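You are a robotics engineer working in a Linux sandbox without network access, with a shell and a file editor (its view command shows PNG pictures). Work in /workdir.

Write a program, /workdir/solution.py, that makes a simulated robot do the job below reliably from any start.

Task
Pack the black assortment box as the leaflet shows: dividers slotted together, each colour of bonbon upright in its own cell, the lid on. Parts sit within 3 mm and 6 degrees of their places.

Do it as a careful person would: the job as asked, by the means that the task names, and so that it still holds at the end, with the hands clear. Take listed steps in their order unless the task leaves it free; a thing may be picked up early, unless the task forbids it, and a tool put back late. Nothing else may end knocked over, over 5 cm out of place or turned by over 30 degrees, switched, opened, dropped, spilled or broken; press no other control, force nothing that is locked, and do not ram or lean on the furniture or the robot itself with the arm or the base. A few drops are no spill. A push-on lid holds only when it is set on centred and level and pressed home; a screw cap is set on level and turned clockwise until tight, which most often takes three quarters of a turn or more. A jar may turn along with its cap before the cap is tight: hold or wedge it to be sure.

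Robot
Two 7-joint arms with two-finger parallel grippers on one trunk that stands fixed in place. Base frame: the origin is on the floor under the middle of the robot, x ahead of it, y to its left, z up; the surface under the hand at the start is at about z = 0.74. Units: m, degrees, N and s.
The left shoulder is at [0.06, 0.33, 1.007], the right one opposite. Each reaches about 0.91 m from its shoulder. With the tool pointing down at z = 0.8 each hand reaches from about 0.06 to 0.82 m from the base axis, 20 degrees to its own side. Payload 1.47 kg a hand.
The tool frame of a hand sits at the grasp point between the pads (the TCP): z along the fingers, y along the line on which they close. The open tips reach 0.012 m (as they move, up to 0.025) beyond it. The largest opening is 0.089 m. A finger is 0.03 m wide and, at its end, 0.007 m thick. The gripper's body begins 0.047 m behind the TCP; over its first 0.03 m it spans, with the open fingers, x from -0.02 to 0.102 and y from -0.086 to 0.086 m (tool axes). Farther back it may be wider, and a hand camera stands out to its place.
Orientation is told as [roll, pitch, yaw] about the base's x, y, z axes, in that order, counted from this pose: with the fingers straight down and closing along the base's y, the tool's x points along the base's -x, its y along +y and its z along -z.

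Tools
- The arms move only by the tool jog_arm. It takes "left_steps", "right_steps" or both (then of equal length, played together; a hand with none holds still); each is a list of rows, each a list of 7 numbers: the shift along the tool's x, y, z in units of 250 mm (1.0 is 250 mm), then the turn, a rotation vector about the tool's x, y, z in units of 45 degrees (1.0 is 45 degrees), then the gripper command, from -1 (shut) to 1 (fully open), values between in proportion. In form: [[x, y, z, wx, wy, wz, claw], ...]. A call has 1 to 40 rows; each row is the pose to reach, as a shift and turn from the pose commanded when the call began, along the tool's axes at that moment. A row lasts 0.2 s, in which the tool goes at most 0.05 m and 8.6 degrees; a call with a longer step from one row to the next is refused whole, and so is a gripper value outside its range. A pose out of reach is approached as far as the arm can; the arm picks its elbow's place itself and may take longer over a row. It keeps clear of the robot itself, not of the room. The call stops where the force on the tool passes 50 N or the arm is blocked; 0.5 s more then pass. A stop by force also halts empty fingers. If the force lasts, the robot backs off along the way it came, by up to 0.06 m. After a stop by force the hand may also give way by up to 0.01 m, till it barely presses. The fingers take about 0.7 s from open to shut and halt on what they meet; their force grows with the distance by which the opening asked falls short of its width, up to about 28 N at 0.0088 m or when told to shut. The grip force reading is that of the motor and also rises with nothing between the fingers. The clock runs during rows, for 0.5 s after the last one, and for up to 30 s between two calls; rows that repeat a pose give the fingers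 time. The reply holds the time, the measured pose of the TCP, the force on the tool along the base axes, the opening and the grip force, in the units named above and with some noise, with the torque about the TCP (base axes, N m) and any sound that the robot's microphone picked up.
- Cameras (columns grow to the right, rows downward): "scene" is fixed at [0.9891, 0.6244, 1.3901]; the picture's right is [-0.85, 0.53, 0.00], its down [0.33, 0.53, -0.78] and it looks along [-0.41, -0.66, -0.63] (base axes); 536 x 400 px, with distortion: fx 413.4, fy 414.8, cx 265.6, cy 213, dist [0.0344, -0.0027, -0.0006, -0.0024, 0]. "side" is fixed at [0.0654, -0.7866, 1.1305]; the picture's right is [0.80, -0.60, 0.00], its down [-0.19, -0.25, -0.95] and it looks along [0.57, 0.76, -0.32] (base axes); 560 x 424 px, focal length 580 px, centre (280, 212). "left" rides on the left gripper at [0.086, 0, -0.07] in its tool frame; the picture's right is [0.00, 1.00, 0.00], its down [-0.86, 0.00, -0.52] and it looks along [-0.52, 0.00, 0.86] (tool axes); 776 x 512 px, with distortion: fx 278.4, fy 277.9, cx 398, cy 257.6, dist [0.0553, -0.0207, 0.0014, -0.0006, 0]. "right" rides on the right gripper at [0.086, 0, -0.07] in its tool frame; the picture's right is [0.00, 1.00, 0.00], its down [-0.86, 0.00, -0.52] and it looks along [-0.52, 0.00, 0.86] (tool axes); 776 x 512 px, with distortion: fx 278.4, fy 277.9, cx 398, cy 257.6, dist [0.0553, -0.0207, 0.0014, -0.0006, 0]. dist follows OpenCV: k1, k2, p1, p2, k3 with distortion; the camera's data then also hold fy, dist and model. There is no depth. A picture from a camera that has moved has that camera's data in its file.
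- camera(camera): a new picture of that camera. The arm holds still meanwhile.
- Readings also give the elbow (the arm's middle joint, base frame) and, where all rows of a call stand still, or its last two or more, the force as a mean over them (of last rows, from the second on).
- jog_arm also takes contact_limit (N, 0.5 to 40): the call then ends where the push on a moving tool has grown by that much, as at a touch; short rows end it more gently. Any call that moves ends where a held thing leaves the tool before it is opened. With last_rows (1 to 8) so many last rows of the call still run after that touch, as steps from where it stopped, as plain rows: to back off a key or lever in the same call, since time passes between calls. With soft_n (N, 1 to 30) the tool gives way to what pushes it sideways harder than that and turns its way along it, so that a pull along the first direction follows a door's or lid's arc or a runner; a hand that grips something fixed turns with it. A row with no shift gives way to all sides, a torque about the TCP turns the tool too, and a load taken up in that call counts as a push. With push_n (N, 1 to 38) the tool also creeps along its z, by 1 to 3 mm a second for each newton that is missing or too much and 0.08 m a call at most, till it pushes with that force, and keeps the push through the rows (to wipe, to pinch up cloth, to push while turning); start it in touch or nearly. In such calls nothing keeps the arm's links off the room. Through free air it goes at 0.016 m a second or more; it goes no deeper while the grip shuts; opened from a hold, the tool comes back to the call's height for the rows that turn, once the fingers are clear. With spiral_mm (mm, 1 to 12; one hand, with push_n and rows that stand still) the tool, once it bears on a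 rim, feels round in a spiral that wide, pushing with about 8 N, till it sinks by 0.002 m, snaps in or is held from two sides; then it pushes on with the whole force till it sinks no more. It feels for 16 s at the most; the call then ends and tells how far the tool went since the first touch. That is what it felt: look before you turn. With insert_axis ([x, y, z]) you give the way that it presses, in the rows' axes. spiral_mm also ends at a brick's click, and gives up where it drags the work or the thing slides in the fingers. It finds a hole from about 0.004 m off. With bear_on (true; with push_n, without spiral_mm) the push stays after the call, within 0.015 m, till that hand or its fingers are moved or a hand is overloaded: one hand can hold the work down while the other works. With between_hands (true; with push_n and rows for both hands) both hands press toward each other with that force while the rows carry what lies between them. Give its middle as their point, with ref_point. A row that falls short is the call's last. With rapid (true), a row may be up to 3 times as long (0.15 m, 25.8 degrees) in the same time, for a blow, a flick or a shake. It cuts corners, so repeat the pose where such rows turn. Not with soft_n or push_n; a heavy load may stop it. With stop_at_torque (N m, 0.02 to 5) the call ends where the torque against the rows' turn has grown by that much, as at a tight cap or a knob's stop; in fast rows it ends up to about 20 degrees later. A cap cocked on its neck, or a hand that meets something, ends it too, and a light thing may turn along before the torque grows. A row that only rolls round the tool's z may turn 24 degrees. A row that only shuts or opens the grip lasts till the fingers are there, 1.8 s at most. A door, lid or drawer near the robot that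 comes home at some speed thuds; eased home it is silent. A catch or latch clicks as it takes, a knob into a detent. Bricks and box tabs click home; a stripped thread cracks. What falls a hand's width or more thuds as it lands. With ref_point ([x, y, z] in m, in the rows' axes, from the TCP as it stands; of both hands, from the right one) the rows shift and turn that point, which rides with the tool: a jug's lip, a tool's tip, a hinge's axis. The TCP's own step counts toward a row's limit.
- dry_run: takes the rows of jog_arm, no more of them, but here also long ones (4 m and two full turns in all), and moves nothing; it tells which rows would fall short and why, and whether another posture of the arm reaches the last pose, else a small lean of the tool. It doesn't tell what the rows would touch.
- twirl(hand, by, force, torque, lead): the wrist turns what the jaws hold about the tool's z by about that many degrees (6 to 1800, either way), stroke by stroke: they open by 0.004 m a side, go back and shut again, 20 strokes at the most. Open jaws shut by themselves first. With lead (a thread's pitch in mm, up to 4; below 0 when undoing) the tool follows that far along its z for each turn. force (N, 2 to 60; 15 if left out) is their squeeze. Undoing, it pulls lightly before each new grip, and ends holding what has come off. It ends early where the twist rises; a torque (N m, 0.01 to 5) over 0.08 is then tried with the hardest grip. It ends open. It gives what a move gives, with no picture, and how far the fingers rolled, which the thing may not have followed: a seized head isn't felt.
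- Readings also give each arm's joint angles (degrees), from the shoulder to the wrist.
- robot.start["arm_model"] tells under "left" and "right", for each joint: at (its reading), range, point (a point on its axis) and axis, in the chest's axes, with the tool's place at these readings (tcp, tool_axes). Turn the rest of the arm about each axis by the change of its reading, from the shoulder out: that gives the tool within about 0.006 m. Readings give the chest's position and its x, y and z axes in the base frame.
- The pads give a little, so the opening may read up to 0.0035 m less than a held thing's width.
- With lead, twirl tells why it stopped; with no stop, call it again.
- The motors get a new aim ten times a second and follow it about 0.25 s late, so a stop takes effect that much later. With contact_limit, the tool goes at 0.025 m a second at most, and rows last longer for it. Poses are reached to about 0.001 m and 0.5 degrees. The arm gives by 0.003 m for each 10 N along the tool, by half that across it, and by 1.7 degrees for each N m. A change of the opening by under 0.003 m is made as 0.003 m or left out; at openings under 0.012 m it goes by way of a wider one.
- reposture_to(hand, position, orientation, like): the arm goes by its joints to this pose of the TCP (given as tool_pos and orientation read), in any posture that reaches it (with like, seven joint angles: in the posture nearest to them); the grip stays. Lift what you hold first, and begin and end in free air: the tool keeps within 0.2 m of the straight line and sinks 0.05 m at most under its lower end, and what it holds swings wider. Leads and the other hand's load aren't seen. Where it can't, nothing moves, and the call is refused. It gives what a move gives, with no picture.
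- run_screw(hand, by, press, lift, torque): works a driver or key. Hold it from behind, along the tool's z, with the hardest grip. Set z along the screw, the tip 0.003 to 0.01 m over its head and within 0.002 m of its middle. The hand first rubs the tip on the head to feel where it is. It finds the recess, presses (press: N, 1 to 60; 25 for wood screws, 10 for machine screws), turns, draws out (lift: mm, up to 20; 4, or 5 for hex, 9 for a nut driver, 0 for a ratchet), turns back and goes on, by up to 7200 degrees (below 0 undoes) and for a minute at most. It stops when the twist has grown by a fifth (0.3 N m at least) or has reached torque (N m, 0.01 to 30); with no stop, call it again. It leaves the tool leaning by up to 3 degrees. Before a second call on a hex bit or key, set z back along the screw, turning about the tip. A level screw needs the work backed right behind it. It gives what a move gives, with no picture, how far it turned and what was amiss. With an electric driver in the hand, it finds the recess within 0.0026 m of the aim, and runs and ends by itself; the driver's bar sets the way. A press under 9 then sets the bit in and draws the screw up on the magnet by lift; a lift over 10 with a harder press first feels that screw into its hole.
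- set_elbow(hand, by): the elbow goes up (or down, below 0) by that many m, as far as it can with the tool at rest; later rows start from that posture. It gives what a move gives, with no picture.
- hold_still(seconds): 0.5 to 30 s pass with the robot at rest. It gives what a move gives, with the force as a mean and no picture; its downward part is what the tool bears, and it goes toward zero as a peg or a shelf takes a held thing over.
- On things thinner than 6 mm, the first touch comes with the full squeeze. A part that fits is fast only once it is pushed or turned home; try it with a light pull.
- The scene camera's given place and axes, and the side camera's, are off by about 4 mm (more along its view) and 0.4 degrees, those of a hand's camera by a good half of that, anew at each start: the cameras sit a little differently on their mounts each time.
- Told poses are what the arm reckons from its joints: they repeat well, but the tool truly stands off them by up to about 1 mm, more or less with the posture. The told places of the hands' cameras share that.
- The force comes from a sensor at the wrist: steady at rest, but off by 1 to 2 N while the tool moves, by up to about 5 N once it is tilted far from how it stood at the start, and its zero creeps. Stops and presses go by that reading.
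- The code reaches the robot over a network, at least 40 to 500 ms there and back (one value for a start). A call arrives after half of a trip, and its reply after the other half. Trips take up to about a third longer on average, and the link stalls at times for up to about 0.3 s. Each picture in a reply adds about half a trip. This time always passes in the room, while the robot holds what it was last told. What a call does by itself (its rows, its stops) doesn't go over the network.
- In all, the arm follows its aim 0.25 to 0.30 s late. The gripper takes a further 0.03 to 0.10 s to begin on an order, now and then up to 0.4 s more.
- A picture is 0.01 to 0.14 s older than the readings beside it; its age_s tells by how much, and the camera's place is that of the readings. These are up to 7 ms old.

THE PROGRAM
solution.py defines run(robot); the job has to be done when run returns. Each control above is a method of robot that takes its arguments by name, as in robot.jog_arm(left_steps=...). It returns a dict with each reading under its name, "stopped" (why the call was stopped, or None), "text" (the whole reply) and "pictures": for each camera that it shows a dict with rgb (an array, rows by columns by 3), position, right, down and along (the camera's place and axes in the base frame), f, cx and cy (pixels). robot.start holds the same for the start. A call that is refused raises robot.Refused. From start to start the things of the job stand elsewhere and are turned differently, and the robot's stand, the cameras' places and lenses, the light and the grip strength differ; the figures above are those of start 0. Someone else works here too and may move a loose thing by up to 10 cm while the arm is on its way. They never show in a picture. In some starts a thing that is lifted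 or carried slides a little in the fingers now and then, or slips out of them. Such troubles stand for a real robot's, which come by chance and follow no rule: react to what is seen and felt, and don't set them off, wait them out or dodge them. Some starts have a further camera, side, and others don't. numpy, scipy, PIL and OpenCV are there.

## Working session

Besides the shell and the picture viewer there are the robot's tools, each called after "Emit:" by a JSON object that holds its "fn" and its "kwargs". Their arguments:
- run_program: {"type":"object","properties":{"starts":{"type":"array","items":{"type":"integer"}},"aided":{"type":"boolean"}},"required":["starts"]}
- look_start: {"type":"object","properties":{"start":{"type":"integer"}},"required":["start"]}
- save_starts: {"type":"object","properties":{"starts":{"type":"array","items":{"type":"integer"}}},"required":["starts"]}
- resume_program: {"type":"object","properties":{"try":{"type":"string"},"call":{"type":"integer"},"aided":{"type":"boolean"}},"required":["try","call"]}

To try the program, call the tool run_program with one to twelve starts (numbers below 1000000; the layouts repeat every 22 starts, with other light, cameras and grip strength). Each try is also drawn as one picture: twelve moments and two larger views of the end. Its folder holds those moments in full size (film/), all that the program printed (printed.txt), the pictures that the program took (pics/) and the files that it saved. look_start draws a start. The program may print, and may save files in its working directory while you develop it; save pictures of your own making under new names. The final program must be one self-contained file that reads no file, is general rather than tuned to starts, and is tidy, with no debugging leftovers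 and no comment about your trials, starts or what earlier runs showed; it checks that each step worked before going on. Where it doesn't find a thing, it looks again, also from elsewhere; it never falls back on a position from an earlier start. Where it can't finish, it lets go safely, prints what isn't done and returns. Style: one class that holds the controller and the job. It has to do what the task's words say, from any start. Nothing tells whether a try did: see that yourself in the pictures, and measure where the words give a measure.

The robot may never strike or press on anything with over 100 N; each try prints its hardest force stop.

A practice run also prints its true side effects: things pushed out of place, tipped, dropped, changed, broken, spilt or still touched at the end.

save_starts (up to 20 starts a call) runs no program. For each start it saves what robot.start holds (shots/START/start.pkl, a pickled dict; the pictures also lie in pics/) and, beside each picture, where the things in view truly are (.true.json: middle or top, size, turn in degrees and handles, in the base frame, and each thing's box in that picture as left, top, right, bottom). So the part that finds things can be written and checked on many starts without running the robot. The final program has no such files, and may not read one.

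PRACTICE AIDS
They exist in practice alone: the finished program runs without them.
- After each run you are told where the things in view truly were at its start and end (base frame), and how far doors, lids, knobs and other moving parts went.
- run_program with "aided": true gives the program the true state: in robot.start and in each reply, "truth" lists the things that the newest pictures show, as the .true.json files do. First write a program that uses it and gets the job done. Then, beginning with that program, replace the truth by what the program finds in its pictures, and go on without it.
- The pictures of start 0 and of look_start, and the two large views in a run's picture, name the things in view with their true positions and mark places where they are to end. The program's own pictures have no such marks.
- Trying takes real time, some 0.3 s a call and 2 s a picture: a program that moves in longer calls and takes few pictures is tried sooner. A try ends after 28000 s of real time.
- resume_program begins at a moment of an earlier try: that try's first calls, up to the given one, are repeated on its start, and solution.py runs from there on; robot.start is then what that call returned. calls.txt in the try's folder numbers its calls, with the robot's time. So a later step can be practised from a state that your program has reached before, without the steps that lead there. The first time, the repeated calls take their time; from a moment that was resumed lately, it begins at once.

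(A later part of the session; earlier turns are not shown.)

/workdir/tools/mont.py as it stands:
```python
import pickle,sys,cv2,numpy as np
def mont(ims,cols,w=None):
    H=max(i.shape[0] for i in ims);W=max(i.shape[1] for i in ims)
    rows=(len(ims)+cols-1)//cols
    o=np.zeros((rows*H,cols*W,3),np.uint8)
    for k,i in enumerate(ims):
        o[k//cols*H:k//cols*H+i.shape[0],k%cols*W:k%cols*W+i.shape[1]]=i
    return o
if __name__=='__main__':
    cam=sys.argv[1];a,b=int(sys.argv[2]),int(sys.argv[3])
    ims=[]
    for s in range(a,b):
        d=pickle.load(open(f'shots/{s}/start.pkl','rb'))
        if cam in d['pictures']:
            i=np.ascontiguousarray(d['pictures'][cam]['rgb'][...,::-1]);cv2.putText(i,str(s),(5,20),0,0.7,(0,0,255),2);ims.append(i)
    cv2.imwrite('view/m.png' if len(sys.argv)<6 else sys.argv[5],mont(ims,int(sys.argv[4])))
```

View /workdir/view/m1.png

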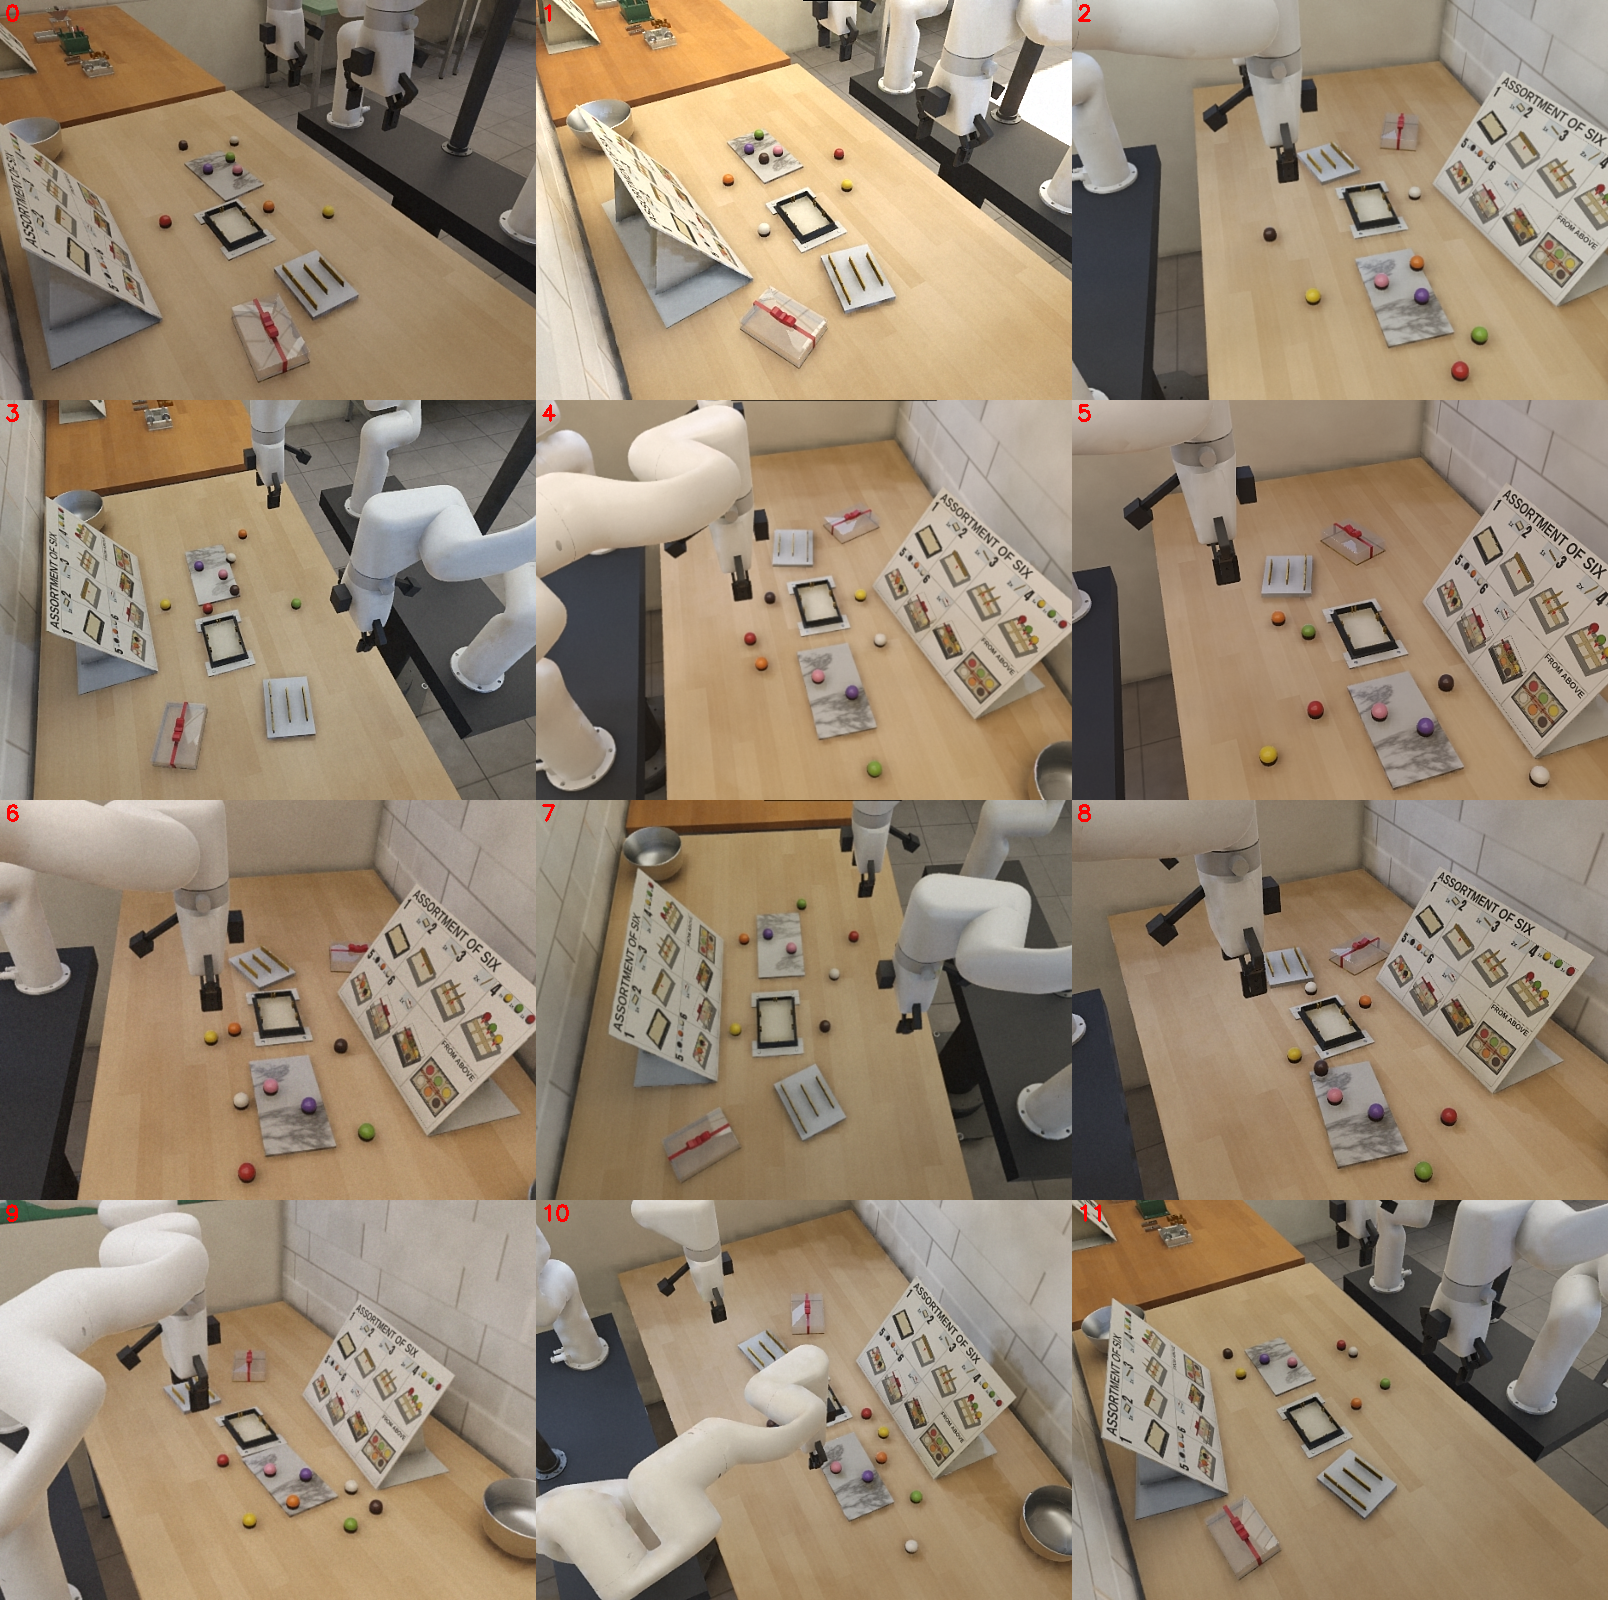

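View /workdir/view/m2.png

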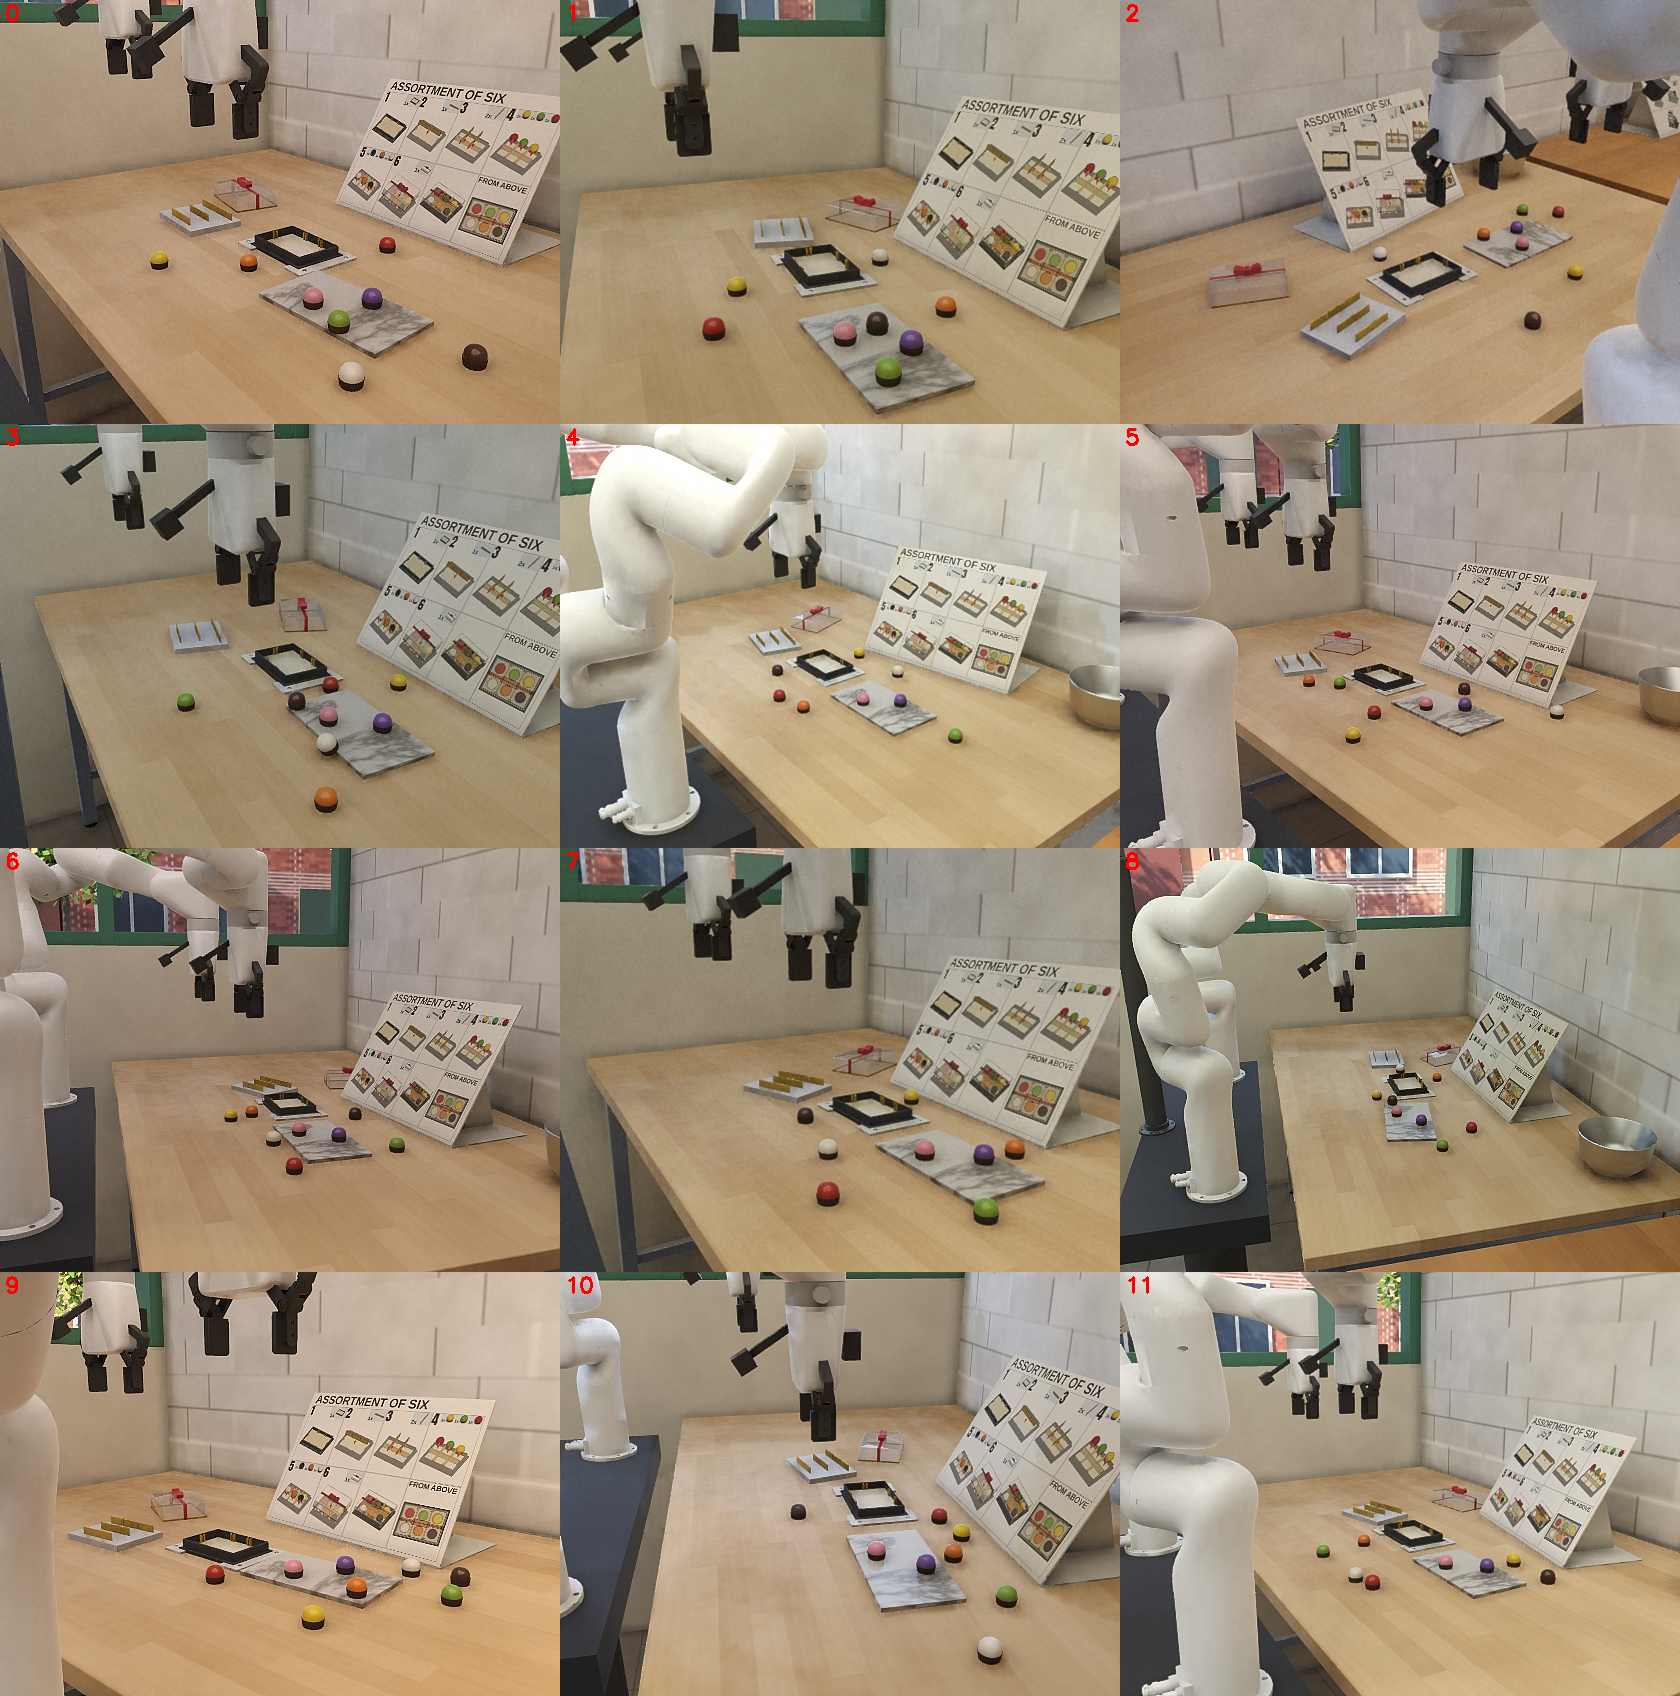

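```bash
cd /workdir; cat > tools/summ2.py <<'E'
import pickle,json,glob,sys,os
import numpy as np
def truth(s):
    th={}
    for f in glob.glob(f'shots/{s}/pics/*.true.json'):
        for t in json.load(open(f))['things']:
            th[(t['name'],tuple(t['centre']))]=t
    return list(th.values())
if __name__=='__main__':
  for s in range(40):
    d=pickle.load(open(f'shots/{s}/start.pkl','rb'))
    T=truth(s)
    g=lambda n:[t for t in T if n in t['name']]
    o=f'{s:2d} {"S" if "side" in d["pictures"] else "-"} f{d["pictures"]["left"]["f"]:.0f} {d["pictures"]["left"]["rgb"].shape[:2]} '
    for n in ['box','holder','lid','slab','leaflet','bowl']:
        for t in g(n): o+=f'{n[:4]} {t["centre"][0]:.3f},{t["centre"][1]:.3f},{t["yaw"]:.0f} '
    b=np.array([t['centre'] for t in g('bonbon')])
    o+=f'n{len(b)} x{b[:,0].min():.2f}-{b[:,0].max():.2f} y{b[:,1].min():.2f}..{b[:,1].max():.2f}'
    D=np.linalg.norm(b[:,None,:2]-b[None,:,:2],axis=2)+np.eye(len(b))
    o+=f' dmin{D.min():.3f}'
    o+=' '+' '.join(f'{t["name"]}:{t["tilt"]}' for t in T if t['tilt'])
    print(o)
  print({t['name'] for s in range(40) for t in truth(s)})
E
python3 tools/summ2.py
```

```text
 0 S f278 (512, 776) box 0.653,-0.040,-90 hold 0.596,0.202,-92 lid 0.745,0.262,-100 slab 0.572,-0.251,-85 n8 x0.43-0.79 y-0.44..0.04 dmin0.072 
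 1 S f278 (512, 776) box 0.653,0.060,-90 hold 0.648,0.267,-103 lid 0.835,0.293,-64 slab 0.629,-0.214,-86 n8 x0.45-0.76 y-0.29..0.05 dmin0.049 
 2 S f278 (512, 776) box 0.653,0.060,-90 hold 0.598,0.258,-75 lid 0.822,0.342,-113 slab 0.638,-0.203,-89 n8 x0.41-0.77 y-0.39..0.08 dmin0.082 
 3 S f278 (512, 776) box 0.653,0.060,-90 hold 0.549,0.285,-103 lid 0.804,0.277,-112 slab 0.633,-0.185,-90 n8 x0.43-0.78 y-0.32..0.00 dmin0.070 coconut bonbon:27
 4 S f278 (512, 776) box 0.603,-0.040,-90 hold 0.586,0.178,-103 lid 0.775,0.239,-160 slab 0.583,-0.285,-90 n8 x0.42-0.72 y-0.48..0.00 dmin0.077 
 5 S f278 (512, 776) box 0.653,0.060,-90 hold 0.552,0.290,-107 lid 0.737,0.366,-68 slab 0.633,-0.185,-90 n8 x0.40-0.80 y-0.35..0.15 dmin0.078 
 6 S f278 (512, 776) box 0.603,0.110,-90 hold 0.594,0.297,-64 lid 0.843,0.292,168 slab 0.583,-0.135,-90 n8 x0.45-0.72 y-0.27..0.07 dmin0.056 
 7 S f278 (512, 776) box 0.653,0.060,-90 hold 0.588,0.270,-67 lid 0.826,0.349,27 slab 0.633,-0.185,-90 n8 x0.42-0.76 y-0.32..0.08 dmin0.067 
 8 S f278 (512, 776) box 0.603,0.110,-90 hold 0.594,0.358,-98 lid 0.791,0.323,-162 slab 0.543,-0.125,-101 n8 x0.49-0.71 y-0.29..0.24 dmin0.070 
 9 S f278 (512, 776) box 0.603,0.010,-90 hold 0.525,0.231,-85 lid 0.732,0.296,-116 slab 0.605,-0.197,-86 n8 x0.47-0.73 y-0.39..-0.08 dmin0.076 
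10 S f278 (512, 776) box 0.603,-0.090,-90 hold 0.538,0.119,-77 lid 0.704,0.206,-112 slab 0.583,-0.335,-90 leaf 0.858,-0.219,-89 n8 x0.46-0.71 y-0.56..-0.12 dmin0.069 
11 S f278 (512, 776) box 0.603,0.110,-90 hold 0.605,0.314,-75 lid 0.871,0.303,-83 slab 0.583,-0.135,-90 n8 x0.37-0.69 y-0.25..0.12 dmin0.048 
12 S f278 (512, 776) box 0.653,-0.040,-90 hold 0.540,0.137,-79 lid 0.793,0.192,-12 slab 0.633,-0.285,-90 leaf 0.947,-0.197,-101 n8 x0.45-0.76 y-0.47..-0.05 dmin0.082 
13 S f278 (512, 776) box 0.603,0.010,-90 hold 0.613,0.255,-71 lid 0.819,0.223,89 slab 0.610,-0.249,-97 n8 x0.38-0.72 y-0.33..0.12 dmin0.069 
14 S f278 (512, 776) box 0.603,-0.040,-90 hold 0.554,0.198,-84 lid 0.786,0.178,4 slab 0.583,-0.285,-90 n8 x0.45-0.72 y-0.37..0.08 dmin0.056 
15 S f278 (512, 776) box 0.653,-0.040,-90 hold 0.645,0.201,-97 lid 0.863,0.163,-101 slab 0.633,-0.285,-90 n8 x0.53-0.74 y-0.33..0.09 dmin0.082 
16 S f278 (512, 776) box 0.653,0.010,-90 hold 0.532,0.137,-92 lid 0.742,0.198,-99 slab 0.514,-0.247,-115 n8 x0.50-0.79 y-0.28..0.12 dmin0.062 
17 S f278 (512, 776) box 0.653,0.060,-90 hold 0.641,0.245,-111 lid 0.878,0.231,90 slab 0.633,-0.202,-91 n8 x0.44-0.74 y-0.35..0.01 dmin0.082 
18 S f278 (512, 776) box 0.653,-0.040,-90 hold 0.609,0.213,-113 lid 0.828,0.205,-29 slab 0.633,-0.285,-90 n8 x0.39-0.66 y-0.33..0.07 dmin0.079 
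19 S f278 (512, 776) box 0.603,0.010,-90 hold 0.665,0.263,-98 lid 0.853,0.257,-103 slab 0.583,-0.235,-90 n8 x0.41-0.71 y-0.26..0.17 dmin0.082 
20 S f278 (512, 776) box 0.603,0.010,-90 hold 0.572,0.238,-75 lid 0.757,0.143,-100 slab 0.583,-0.235,-90 leaf 0.830,-0.191,-94 n8 x0.39-0.68 y-0.39..0.07 dmin0.082 
21 S f278 (512, 776) box 0.653,-0.040,-90 hold 0.549,0.145,-64 lid 0.823,0.305,128 slab 0.633,-0.285,-90 n8 x0.44-0.80 y-0.38..-0.09 dmin0.063 espresso bonbon:23
22 S f278 (512, 776) box 0.653,-0.040,-90 hold 0.596,0.202,-92 lid 0.745,0.262,-100 slab 0.572,-0.251,-85 n8 x0.43-0.79 y-0.44..0.04 dmin0.072 
23 S f278 (512, 776) box 0.653,0.060,-90 hold 0.648,0.267,-103 lid 0.835,0.293,-64 slab 0.629,-0.214,-86 n8 x0.45-0.76 y-0.29..0.05 dmin0.049 
24 S f278 (512, 776) lid 0.822,0.342,-113 slab 0.638,-0.203,-89 n8 x0.41-0.77 y-0.39..0.08 dmin0.082 
25 S f278 (512, 776) box 0.653,0.060,-90 hold 0.549,0.285,-103 lid 0.804,0.277,-112 slab 0.633,-0.185,-90 n8 x0.43-0.78 y-0.32..0.00 dmin0.070 coconut bonbon:27
26 S f278 (512, 776) box 0.603,-0.040,-90 hold 0.586,0.178,-103 lid 0.775,0.239,-160 slab 0.583,-0.285,-90 n8 x0.42-0.72 y-0.48..0.00 dmin0.077 
27 S f278 (512, 776) box 0.653,0.060,-90 hold 0.552,0.290,-107 lid 0.737,0.366,-68 slab 0.633,-0.185,-90 n8 x0.40-0.80 y-0.35..0.15 dmin0.078 
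28 S f278 (512, 776) box 0.603,0.110,-90 hold 0.594,0.297,-64 lid 0.843,0.293,168 slab 0.583,-0.135,-90 leaf 0.879,-0.026,-83 n8 x0.45-0.72 y-0.27..0.07 dmin0.056 
29 S f278 (512, 776) box 0.653,0.060,-90 hold 0.588,0.270,-67 lid 0.826,0.349,27 slab 0.633,-0.185,-90 n8 x0.42-0.76 y-0.32..0.08 dmin0.067 
30 S f278 (512, 776) box 0.603,0.110,-90 hold 0.594,0.358,-98 lid 0.791,0.323,-162 slab 0.543,-0.124,-101 n8 x0.49-0.71 y-0.29..0.24 dmin0.070 
31 S f278 (512, 776) box 0.603,0.010,-90 hold 0.525,0.231,-85 lid 0.732,0.296,-116 slab 0.605,-0.197,-86 n8 x0.47-0.73 y-0.39..-0.08 dmin0.076 
32 S f278 (512, 776) box 0.603,-0.090,-90 hold 0.538,0.119,-77 lid 0.704,0.206,-112 slab 0.583,-0.335,-90 n8 x0.46-0.71 y-0.56..-0.12 dmin0.069 
33 S f278 (512, 776) box 0.603,0.110,-90 hold 0.605,0.314,-75 lid 0.871,0.303,-83 slab 0.583,-0.135,-90 n8 x0.37-0.69 y-0.25..0.12 dmin0.048 
34 S f278 (512, 776) box 0.653,-0.040,-90 hold 0.540,0.137,-79 lid 0.793,0.192,-12 slab 0.633,-0.285,-90 n8 x0.45-0.76 y-0.47..-0.05 dmin0.082 
35 S f278 (512, 776) box 0.603,0.010,-90 hold 0.613,0.256,-71 lid 0.819,0.223,89 slab 0.610,-0.248,-96 n8 x0.38-0.72 y-0.33..0.12 dmin0.069 
36 S f278 (512, 776) box 0.603,-0.040,-90 hold 0.554,0.198,-84 lid 0.786,0.178,4 slab 0.583,-0.285,-90 n8 x0.45-0.72 y-0.37..0.08 dmin0.056 
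37 S f278 (512, 776) box 0.653,-0.040,-90 hold 0.645,0.201,-97 lid 0.863,0.163,-101 n6 x0.53-0.74 y-0.33..0.09 dmin0.095 
38 S f278 (512, 776) box 0.653,0.010,-90 hold 0.532,0.137,-92 lid 0.742,0.198,-99 slab 0.514,-0.247,-115 n8 x0.50-0.79 y-0.28..0.12 dmin0.062 
39 S f278 (512, 776) box 0.653,0.060,-90 hold 0.641,0.245,-111 lid 0.878,0.231,90 slab 0.633,-0.202,-91 n8 x0.44-0.74 y-0.35..0.01 dmin0.082 
{'short divider', 'cherry bonbon', 'espresso bonbon', 'divider holder', 'blueberry bonbon', 'marble slab', 'leaflet', 'coconut bonbon', 'lime bonbon', 'lemon bonbon', 'clear gift lid', 'apricot bonbon', 'long divider', 'assortment box', 'rose bonbon'}
```

```bash
cd /workdir; cat > tools/base.py <<'E'
import numpy as np, cv2, pickle
from scipy.spatial.transform import Rotation as Rot
R0 = np.diag([-1.0, 1.0, -1.0])
def rpy(r, p, y):
    return Rot.from_euler('xyz', [r, p, y], degrees=True).as_matrix() @ R0
class Dev:
    def __init__(s, robot):
        s.r = robot; s.s = dict(robot.start); s.g = {'left': 1.0, 'right': 1.0}; s.n = 0
        for h in s.g: s.g[h]=s.s[h+'_finger_gap']/0.0887*2-1
    def pose(s, h):
        return np.array(s.s[h + '_tool_pos']), rpy(*s.s[h + '_orientation'])
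    def rows(s, h, p, R, g, step=0.04, astep=8):
        p0, Rc = s.pose(h)
        d = Rc.T @ (np.array(p) - p0); w = Rot.from_matrix(Rc.T @ R).as_rotvec(degrees=True)
        n = int(max(1, np.ceil(np.linalg.norm(d) / step), np.ceil(np.linalg.norm(w) / astep)))
        return [list(np.r_[d * k / n / .25, w * k / n / 45, g]) for k in range(1, n + 1)]
    def move(s, h, p=None, R=None, g=None, step=0.04, hold=0, **kw):
        p0, Rc = s.pose(h)
        p = p0 if p is None else p; R = Rc if R is None else R
        if g is not None: s.g[h] = g
        rows = s.rows(h, p, R, s.g[h], step)
        rows += [rows[-1]] * hold
        o = s.r.jog_arm(**{h + '_steps': [[float(v) for v in r] for r in rows]}, **kw)
        s.s.update(o)
        print(h, 'to', np.round(p, 4), '->', o[h + '_tool_pos'], o[h + '_orientation'], 'F', o[h + '_wrist_force'], 'T', o[h+'_ft_torque'], 'gap', o[h + '_finger_gap'], o[h + '_grasp_force'], 'stop', o['stopped'], 't', o['t'], list(o.get('pictures', {})))
        return o
    def grip(s, h, g):
        s.g[h] = g
        o = s.r.jog_arm(**{h + '_steps': [[0,0,0,0,0,0,float(g)]]}); s.s.update(o)
        print(h,'grip',g,'gap', o[h + '_finger_gap'], o[h + '_grasp_force'], 'F', o[h + '_wrist_force'], o[h + '_tool_pos'],'t', o['t'])
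        return o
    def pic(s, c, name=None):
        o = s.r.camera(camera=c); p = o['pictures'][c]
        s.n += 1
        pickle.dump({'pic': p, 'state': {k: v for k, v in s.s.items() if k not in ('pictures',)}, 'truth': o.get('truth')}, open(f'{s.n:02d}_{name or c}.pkl', 'wb'))
        return p
E
cp tools/base.py solution.py; cat >> solution.py <<'E'
def run(robot):
    d = Dev(robot)
    o = d.move('right', [0.62, -0.15, 0.93], rpy(0, -25, 0))
    print(o['text']); print(o.keys())
    d.pic('right', 'leaflet')
    d.move('right', [0.69, -0.12, 0.90], rpy(0, -25, 0)); d.pic('right', 'leaflet2')
    d.move('right', [0.69, -0.28, 0.90], rpy(0, -25, 0)); d.pic('right', 'leaflet3')
    d.move('right', [0.653, -0.04, 0.83], rpy(0, 0, 0)); d.pic('right', 'box')
    d.move('right', [0.653, -0.04, 0.785], rpy(0, 0, 0)); d.pic('right', 'box2')
    d.move('right', [0.70, -0.04, 0.80], rpy(0, 0, 0)); d.pic('right', 'box3')
    d.move('right', [0.653, -0.04, 0.80], rpy(0, 0, 90)); d.pic('right', 'box4')
    d.move('right', [0.538, -0.226, 0.81], rpy(0, 0, 0)); d.pic('right', 'bonbon')
    d.move('left', [0.59, 0.2, 0.80], rpy(0, 0, 0)); d.pic('left', 'holder')
    d.move('left', [0.59, 0.2, 0.80], rpy(0, 0, -90)); d.pic('left', 'holder2')
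    d.move('left', [0.7, 0.26, 0.88], rpy(0, 0, 0))
    d.move('left', [0.73, 0.262, 0.83], rpy(0, 0, -10)); d.pic('left', 'lid')
    d.move('left', [0.745, 0.262, 0.83], rpy(0, 0, -100)); d.pic('left', 'lid2')
    d.pic('side')
E
```

```text
(no output)
```

Emit:
{"fn": "run_program", "kwargs": {"starts": [0], "aided": true}}

```text
start 0: the program ran to its end; ended at 31 s after 26 calls; force stops 0; side effects: none; picture: runs/004_start0/film.png
truly, at the start (base frame, m): long divider middle [0.636, 0.201, 0.755], turned -92.0 degrees; short divider middle [0.556, 0.203, 0.755], turned -92.0 degrees; short divider middle [0.596, 0.202, 0.755], turned -92.0 degrees; lemon bonbon middle [0.432, 0.042, 0.753], turned 23.0 degrees; espresso bonbon middle [0.606, -0.443, 0.753], turned -84.0 degrees; cherry bonbon middle [0.786, -0.134, 0.753], turned -52.0 degrees; apricot bonbon middle [0.546, -0.053, 0.753], turned -141.0 degrees; coconut bonbon middle [0.462, -0.385, 0.753], turned -57.0 degrees; lime bonbon middle [0.523, -0.296, 0.761], turned -30.0 degrees; clear gift lid middle [0.745, 0.262, 0.766], turned -100.0 degrees; rose bonbon middle [0.538, -0.226, 0.761], turned -85.0 degrees; marble slab middle [0.572, -0.251, 0.744], turned -85.0 degrees; blueberry bonbon middle [0.605, -0.275, 0.761], turned -85.0 degrees; divider holder middle [0.596, 0.202, 0.746], turned -92.0 degrees; assortment box middle [0.653, -0.04, 0.751], turned -90.0 degrees
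truly, at the end (base frame, m): long divider middle [0.636, 0.201, 0.755], turned -92.0 degrees; short divider middle [0.556, 0.203, 0.755], turned -92.0 degrees; short divider middle [0.596, 0.202, 0.755], turned -92.0 degrees; lemon bonbon middle [0.432, 0.042, 0.753], turned 23.0 degrees; espresso bonbon middle [0.606, -0.443, 0.753], turned -84.0 degrees; cherry bonbon middle [0.786, -0.134, 0.753], turned -52.0 degrees; apricot bonbon middle [0.546, -0.053, 0.753], turned -141.0 degrees; coconut bonbon middle [0.462, -0.385, 0.753], turned -57.0 degrees; lime bonbon middle [0.523, -0.296, 0.761], turned -30.0 degrees; clear gift lid middle [0.745, 0.262, 0.766], turned -100.0 degrees; rose bonbon middle [0.538, -0.226, 0.761], turned -85.0 degrees; marble slab middle [0.572, -0.251, 0.744], turned -85.0 degrees; blueberry bonbon middle [0.605, -0.275, 0.761], turned -85.0 degrees; divider holder middle [0.596, 0.202, 0.746], turned -92.0 degrees; assortment box middle [0.653, -0.04, 0.751], turned -90.0 degrees; leaflet middle [0.983, -0.089, 0.873], turned -91.0 degrees
3.1, 19.2, -56.1, 118.4, 14.4, 27.9, -169.4]
right_elbow: [0.138, -0.224, 1.274]
right joints allow a turn about the tool's z of: [360.0, -20.0]
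chest position: [-0.0001, -0.0001, 1.0071]
chest axes: [[1.0, 0.0001, 0.0], [-0.0001, 1.0, 0.0], [0.0, 0.0, 1.0]]
dict_keys(['stopped', 'text', 't', 'left_tool_pos', 'left_orientation', 'left_wrist_force', 'left_ft_torque', 'left_finger_gap', 'left_grasp_force', 'left_joint angles', 'left_elbow', 'right_tool_pos', 'right_orientation', 'right_wrist_force', 'right_ft_torque', 'right_finger_gap', 'right_grasp_force', 'right_joint angles', 'right_elbow', "right joints allow a turn about the tool's z of", 'chest position', 'chest axes', 'truth', 'pictures'])
right to [ 0.69 -0.12  0.9 ] -> [0.6903, -0.1183, 0.9008] [-0.1, -25.4, 0.4] F [0.5, 0.1, 0.7] T [0.0, 0.09, 0.0] gap 0.0887 0.1 stop None t 3.7 []
right to [ 0.69 -0.28  0.9 ] -> [0.6882, -0.2792, 0.8995] [0.1, -25.1, 0.0] F [0.4, 0.6, 0.5] T [-0.04, 0.08, -0.03] gap 0.0887 0.1 stop None t 5.8 []
right to [ 0.653 -0.04   0.83 ] -> [0.6555, -0.0416, 0.831] [-0.1, 0.3, -0.2] F [-0.2, 0.1, 0.2] T [0.0, -0.04, 0.0] gap 0.0887 0.1 stop None t 9.2 []
right to [ 0.653 -0.04   0.785] -> [0.6529, -0.0395, 0.7854] [0.3, -0.1, -0.2] F [-0.1, -0.3, 0.4] T [0.04, -0.02, 0.01] gap 0.0887 0.1 stop None t 10.9 []
right to [ 0.7  -0.04  0.8 ] -> [0.6991, -0.0399, 0.7995] [-0.1, 0.1, 0.3] F [0.0, 0.2, 0.2] T [-0.02, 0.0, 0.0] gap 0.0887 0.1 stop None t 13.3 []
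right to [ 0.653 -0.04   0.8  ] -> [0.6752, -0.039, 0.799] [0.0, -0.1, 46.8] F [-0.5, 0.7, 0.3] T [-0.08, -0.05, 0.0] gap 0.0887 0.1 stop None t 15.8 []
right to [ 0.538 -0.226  0.81 ] -> [0.5388, -0.2259, 0.811] [-0.2, -0.3, 0.0] F [-0.1, 0.1, 0.4] T [-0.01, -0.02, 0.0] gap 0.0887 0.1 stop None t 19.0 []
left to [0.59 0.2  0.8 ] -> [0.5909, 0.1994, 0.8005] [0.0, 0.1, -0.1] F [-0.1, -0.1, 0.5] T [0.01, -0.03, 0.0] gap 0.0887 0.0 stop None t 21.8 []
left to [0.59 0.2  0.8 ] -> [0.591, 0.2021, 0.8] [0.0, -0.2, -52.3] F [0.3, 0.2, -0.3] T [-0.03, 0.05, -0.01] gap 0.0887 0.0 stop None t 24.6 []
left to [0.7  0.26 0.88] -> [0.6981, 0.2582, 0.8796] [0.0, 0.2, 0.1] F [0.0, 0.2, -0.1] T [-0.03, -0.01, 0.0] gap 0.0887 0.1 stop None t 27.2 []
left to [0.73  0.262 0.83 ] -> [0.7314, 0.2626, 0.8304] [0.2, -0.2, -10.0] F [0.2, 0.0, 0.0] T [0.01, 0.02, 0.01] gap 0.0887 0.1 stop None t 28.4 []
left to [0.745 0.262 0.83 ] -> [0.7333, 0.2622, 0.8309] [0.1, -0.3, -28.4] F [0.1, 0.2, 0.0] T [-0.02, 0.01, 0.0] gap 0.0887 0.1 stop None t 30.1 []
```

```bash
cd /workdir; ls runs/004_start0 runs/004_start0/pics; head -30 runs/004_start0/printed.txt; cat runs/004_start0/calls.txt | cut -c1-200
```

```text
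runs/004_start0:
01_leaflet.pkl
02_leaflet2.pkl
03_leaflet3.pkl
04_box.pkl
05_box2.pkl
06_box3.pkl
07_box4.pkl
08_bonbon.pkl
09_holder.pkl
10_holder2.pkl
11_lid.pkl
12_lid2.pkl
13_side.pkl
calls.txt
film
film.png
pics
printed.txt
solution.py

runs/004_start0/pics:
000_left.json
000_left.png
000_right.json
000_right.png
000_scene.json
000_scene.png
000_side.json
000_side.png
002_right.json
002_right.png
004_right.json
004_right.png
007_right.json
007_right.png
009_right.json
009_right.png
012_right.json
012_right.png
014_right.json
014_right.png
016_right.json
016_right.png
019_right.json
019_right.png
022_left.json
022_left.png
024_left.json
024_left.png
028_left.json
028_left.png
030_left.json
030_left.png
031_side.json
031_side.png
right to [ 0.62 -0.15  0.93] -> [0.6199, -0.151, 0.9299] [-0.1, -24.7, -0.1] F [0.1, 0.3, 0.6] T [-0.04, 0.03, -0.03] gap 0.0887 0.0 stop None t 1.9 []
t: 1.9
left_tool_pos: [0.4432, 0.1313, 1.0526]
left_orientation: [0.0, 0.0, -0.1]
left_wrist_force: [0.1, 0.0, -0.3]
left_ft_torque: [-0.01, 0.02, -0.01]
left_finger_gap: 0.0887
left_grasp_force: 0.1
left_joint angles: [58.4, -10.6, -28.2, 112.8, -5.1, 76.6, -148.3]
left_elbow: [0.077, 0.3498, 1.304]
right_tool_pos: [0.6199, -0.151, 0.9299]
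right_orientation: [-0.1, -24.7, -0.1]
right_wrist_force: [0.1, 0.3, 0.6]
right_ft_torque: [-0.04, 0.03, -0.03]
right_finger_gap: 0.0887
right_grasp_force: 0.0
right_joint angles: [73.1, 19.2, -56.1, 118.4, 14.4, 27.9, -169.4]
right_elbow: [0.138, -0.224, 1.274]
right joints allow a turn about the tool's z of: [360.0, -20.0]
chest position: [-0.0001, -0.0001, 1.0071]
chest axes: [[1.0, 0.0001, 0.0], [-0.0001, 1.0, 0.0], [0.0, 0.0, 1.0]]
dict_keys(['stopped', 'text', 't', 'left_tool_pos', 'left_orientation', 'left_wrist_force', 'left_ft_torque', 'left_finger_gap', 'left_grasp_force', 'left_joint angles', 'left_elbow', 'right_tool_pos', 'right_orientation', 'right_wrist_force', 'right_ft_torque', 'right_finger_gap', 'right_grasp_force', 'right_joint angles', 'right_elbow', "right joints allow a turn about the tool's z of", 'chest position', 'chest axes', 'truth', 'pictures'])
right to [ 0.69 -0.12  0.9 ] -> [0.6903, -0.1183, 0.9008] [-0.1, -25.4, 0.4] F [0.5, 0.1, 0.7] T [0.0, 0.09, 0.0] gap 0.0887 0.1 stop None t 3.7 []
right to [ 0.69 -0.28  0.9 ] -> [0.6882, -0.2792, 0.8995] [0.1, -25.1, 0.0] F [0.4, 0.6, 0.5] T [-0.04, 0.08, -0.03] gap 0.0887 0.1 stop None t 5.8 []
right to [ 0.653 -0.04   0.83 ] -> [0.6555, -0.0416, 0.831] [-0.1, 0.3, -0.2] F [-0.2, 0.1, 0.2] T [0.0, -0.04, 0.0] gap 0.0887 0.1 stop None t 9.2 []
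right to [ 0.653 -0.04   0.785] -> [0.6529, -0.0395, 0.7854] [0.3, -0.1, -0.2] F [-0.1, -0.3, 0.4] T [0.04, -0.02, 0.01] gap 0.0887 0.1 stop None t 10.9 []
right to [ 0.7  -0.04  0.8 ] -> [0.6991, -0.0399, 0.7995] [-0.1, 0.1, 0.3] F [0.0, 0.2, 0.2] T [-0.02, 0.0, 0.0] gap 0.0887 0.1 stop None t 13.3 []
right to [ 0.653 -0.04   0.8  ] -> [0.6752, -0.039, 0.799] [0.0, -0.1, 46.8] F [-0.5, 0.7, 0.3] T [-0.08, -0.05, 0.0] gap 0.0887 0.1 stop None t 15.8 []
right to [ 0.538 -0.226  0.81 ] -> [0.5388, -0.2259, 0.811] [-0.2, -0.3, 0.0] F [-0.1, 0.1, 0.4] T [-0.01, -0.02, 0.0] gap 0.0887 0.1 stop None t 19.0 []
left to [0.59 0.2  0.8 ] -> [0.5909, 0.1994, 0.8005] [0.0, 0.1, -0.1] F [-0.1, -0.1, 0.5] T [0.01, -0.03, 0.0] gap 0.0887 0.0 stop None t 21.8 []
1 1.9 s jog_arm
2 2.1 s camera
3 3.7 s jog_arm
4 3.9 s camera
5 5.8 s jog_arm
6 6.1 s camera
7 9.2 s jog_arm
8 9.4 s camera
9 10.9 s jog_arm
10 11.2 s camera
11 13.3 s jog_arm
12 13.5 s camera
13 15.8 s jog_arm
14 16.1 s camera
15 19.0 s jog_arm
16 19.2 s camera
17 21.8 s jog_arm
18 22.0 s camera
19 24.6 s jog_arm
20 24.9 s camera
21 27.2 s jog_arm
22 28.4 s jog_arm
23 28.6 s camera
24 30.1 s jog_arm
25 30.4 s camera
26 30.8 s camera
```

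```bash
cd /workdir; cat > tools/show.py <<'E'
import sys,cv2,numpy as np
sys.path.insert(0,'tools')
from mont import mont
# usage: show.py out cols scale [crop x0,y0,x1,y1 | -] [rot180 0/1] files...
out,cols,sc,crop,rot=sys.argv[1],int(sys.argv[2]),float(sys.argv[3]),sys.argv[4],int(sys.argv[5])
ims=[]
for f in sys.argv[6:]:
    i=cv2.imread(f)
    if crop!='-':
        x0,y0,x1,y1=map(int,crop.split(','));i=i[y0:y1,x0:x1]
    if rot:i=i[::-1,::-1]
    i=cv2.resize(np.ascontiguousarray(i),None,fx=sc,fy=sc,interpolation=cv2.INTER_CUBIC if sc>1 else cv2.INTER_AREA)
    cv2.putText(i,f.split('/')[-1][:-4],(3,12),0,0.45,(0,0,255),1)
    ims.append(i)
cv2.imwrite(out,mont(ims,cols))
E
P=runs/004_start0/pics; python3 tools/show.py view/a.png 1 3 180,100,640,470 1 $P/004_right.png; python3 tools/show.py view/b.png 2 1 - 0 $P/007_right.png $P/009_right.png $P/012_right.png $P/014_right.png $P/016_right.png $P/019_right.png
```

```text
(no output)
```

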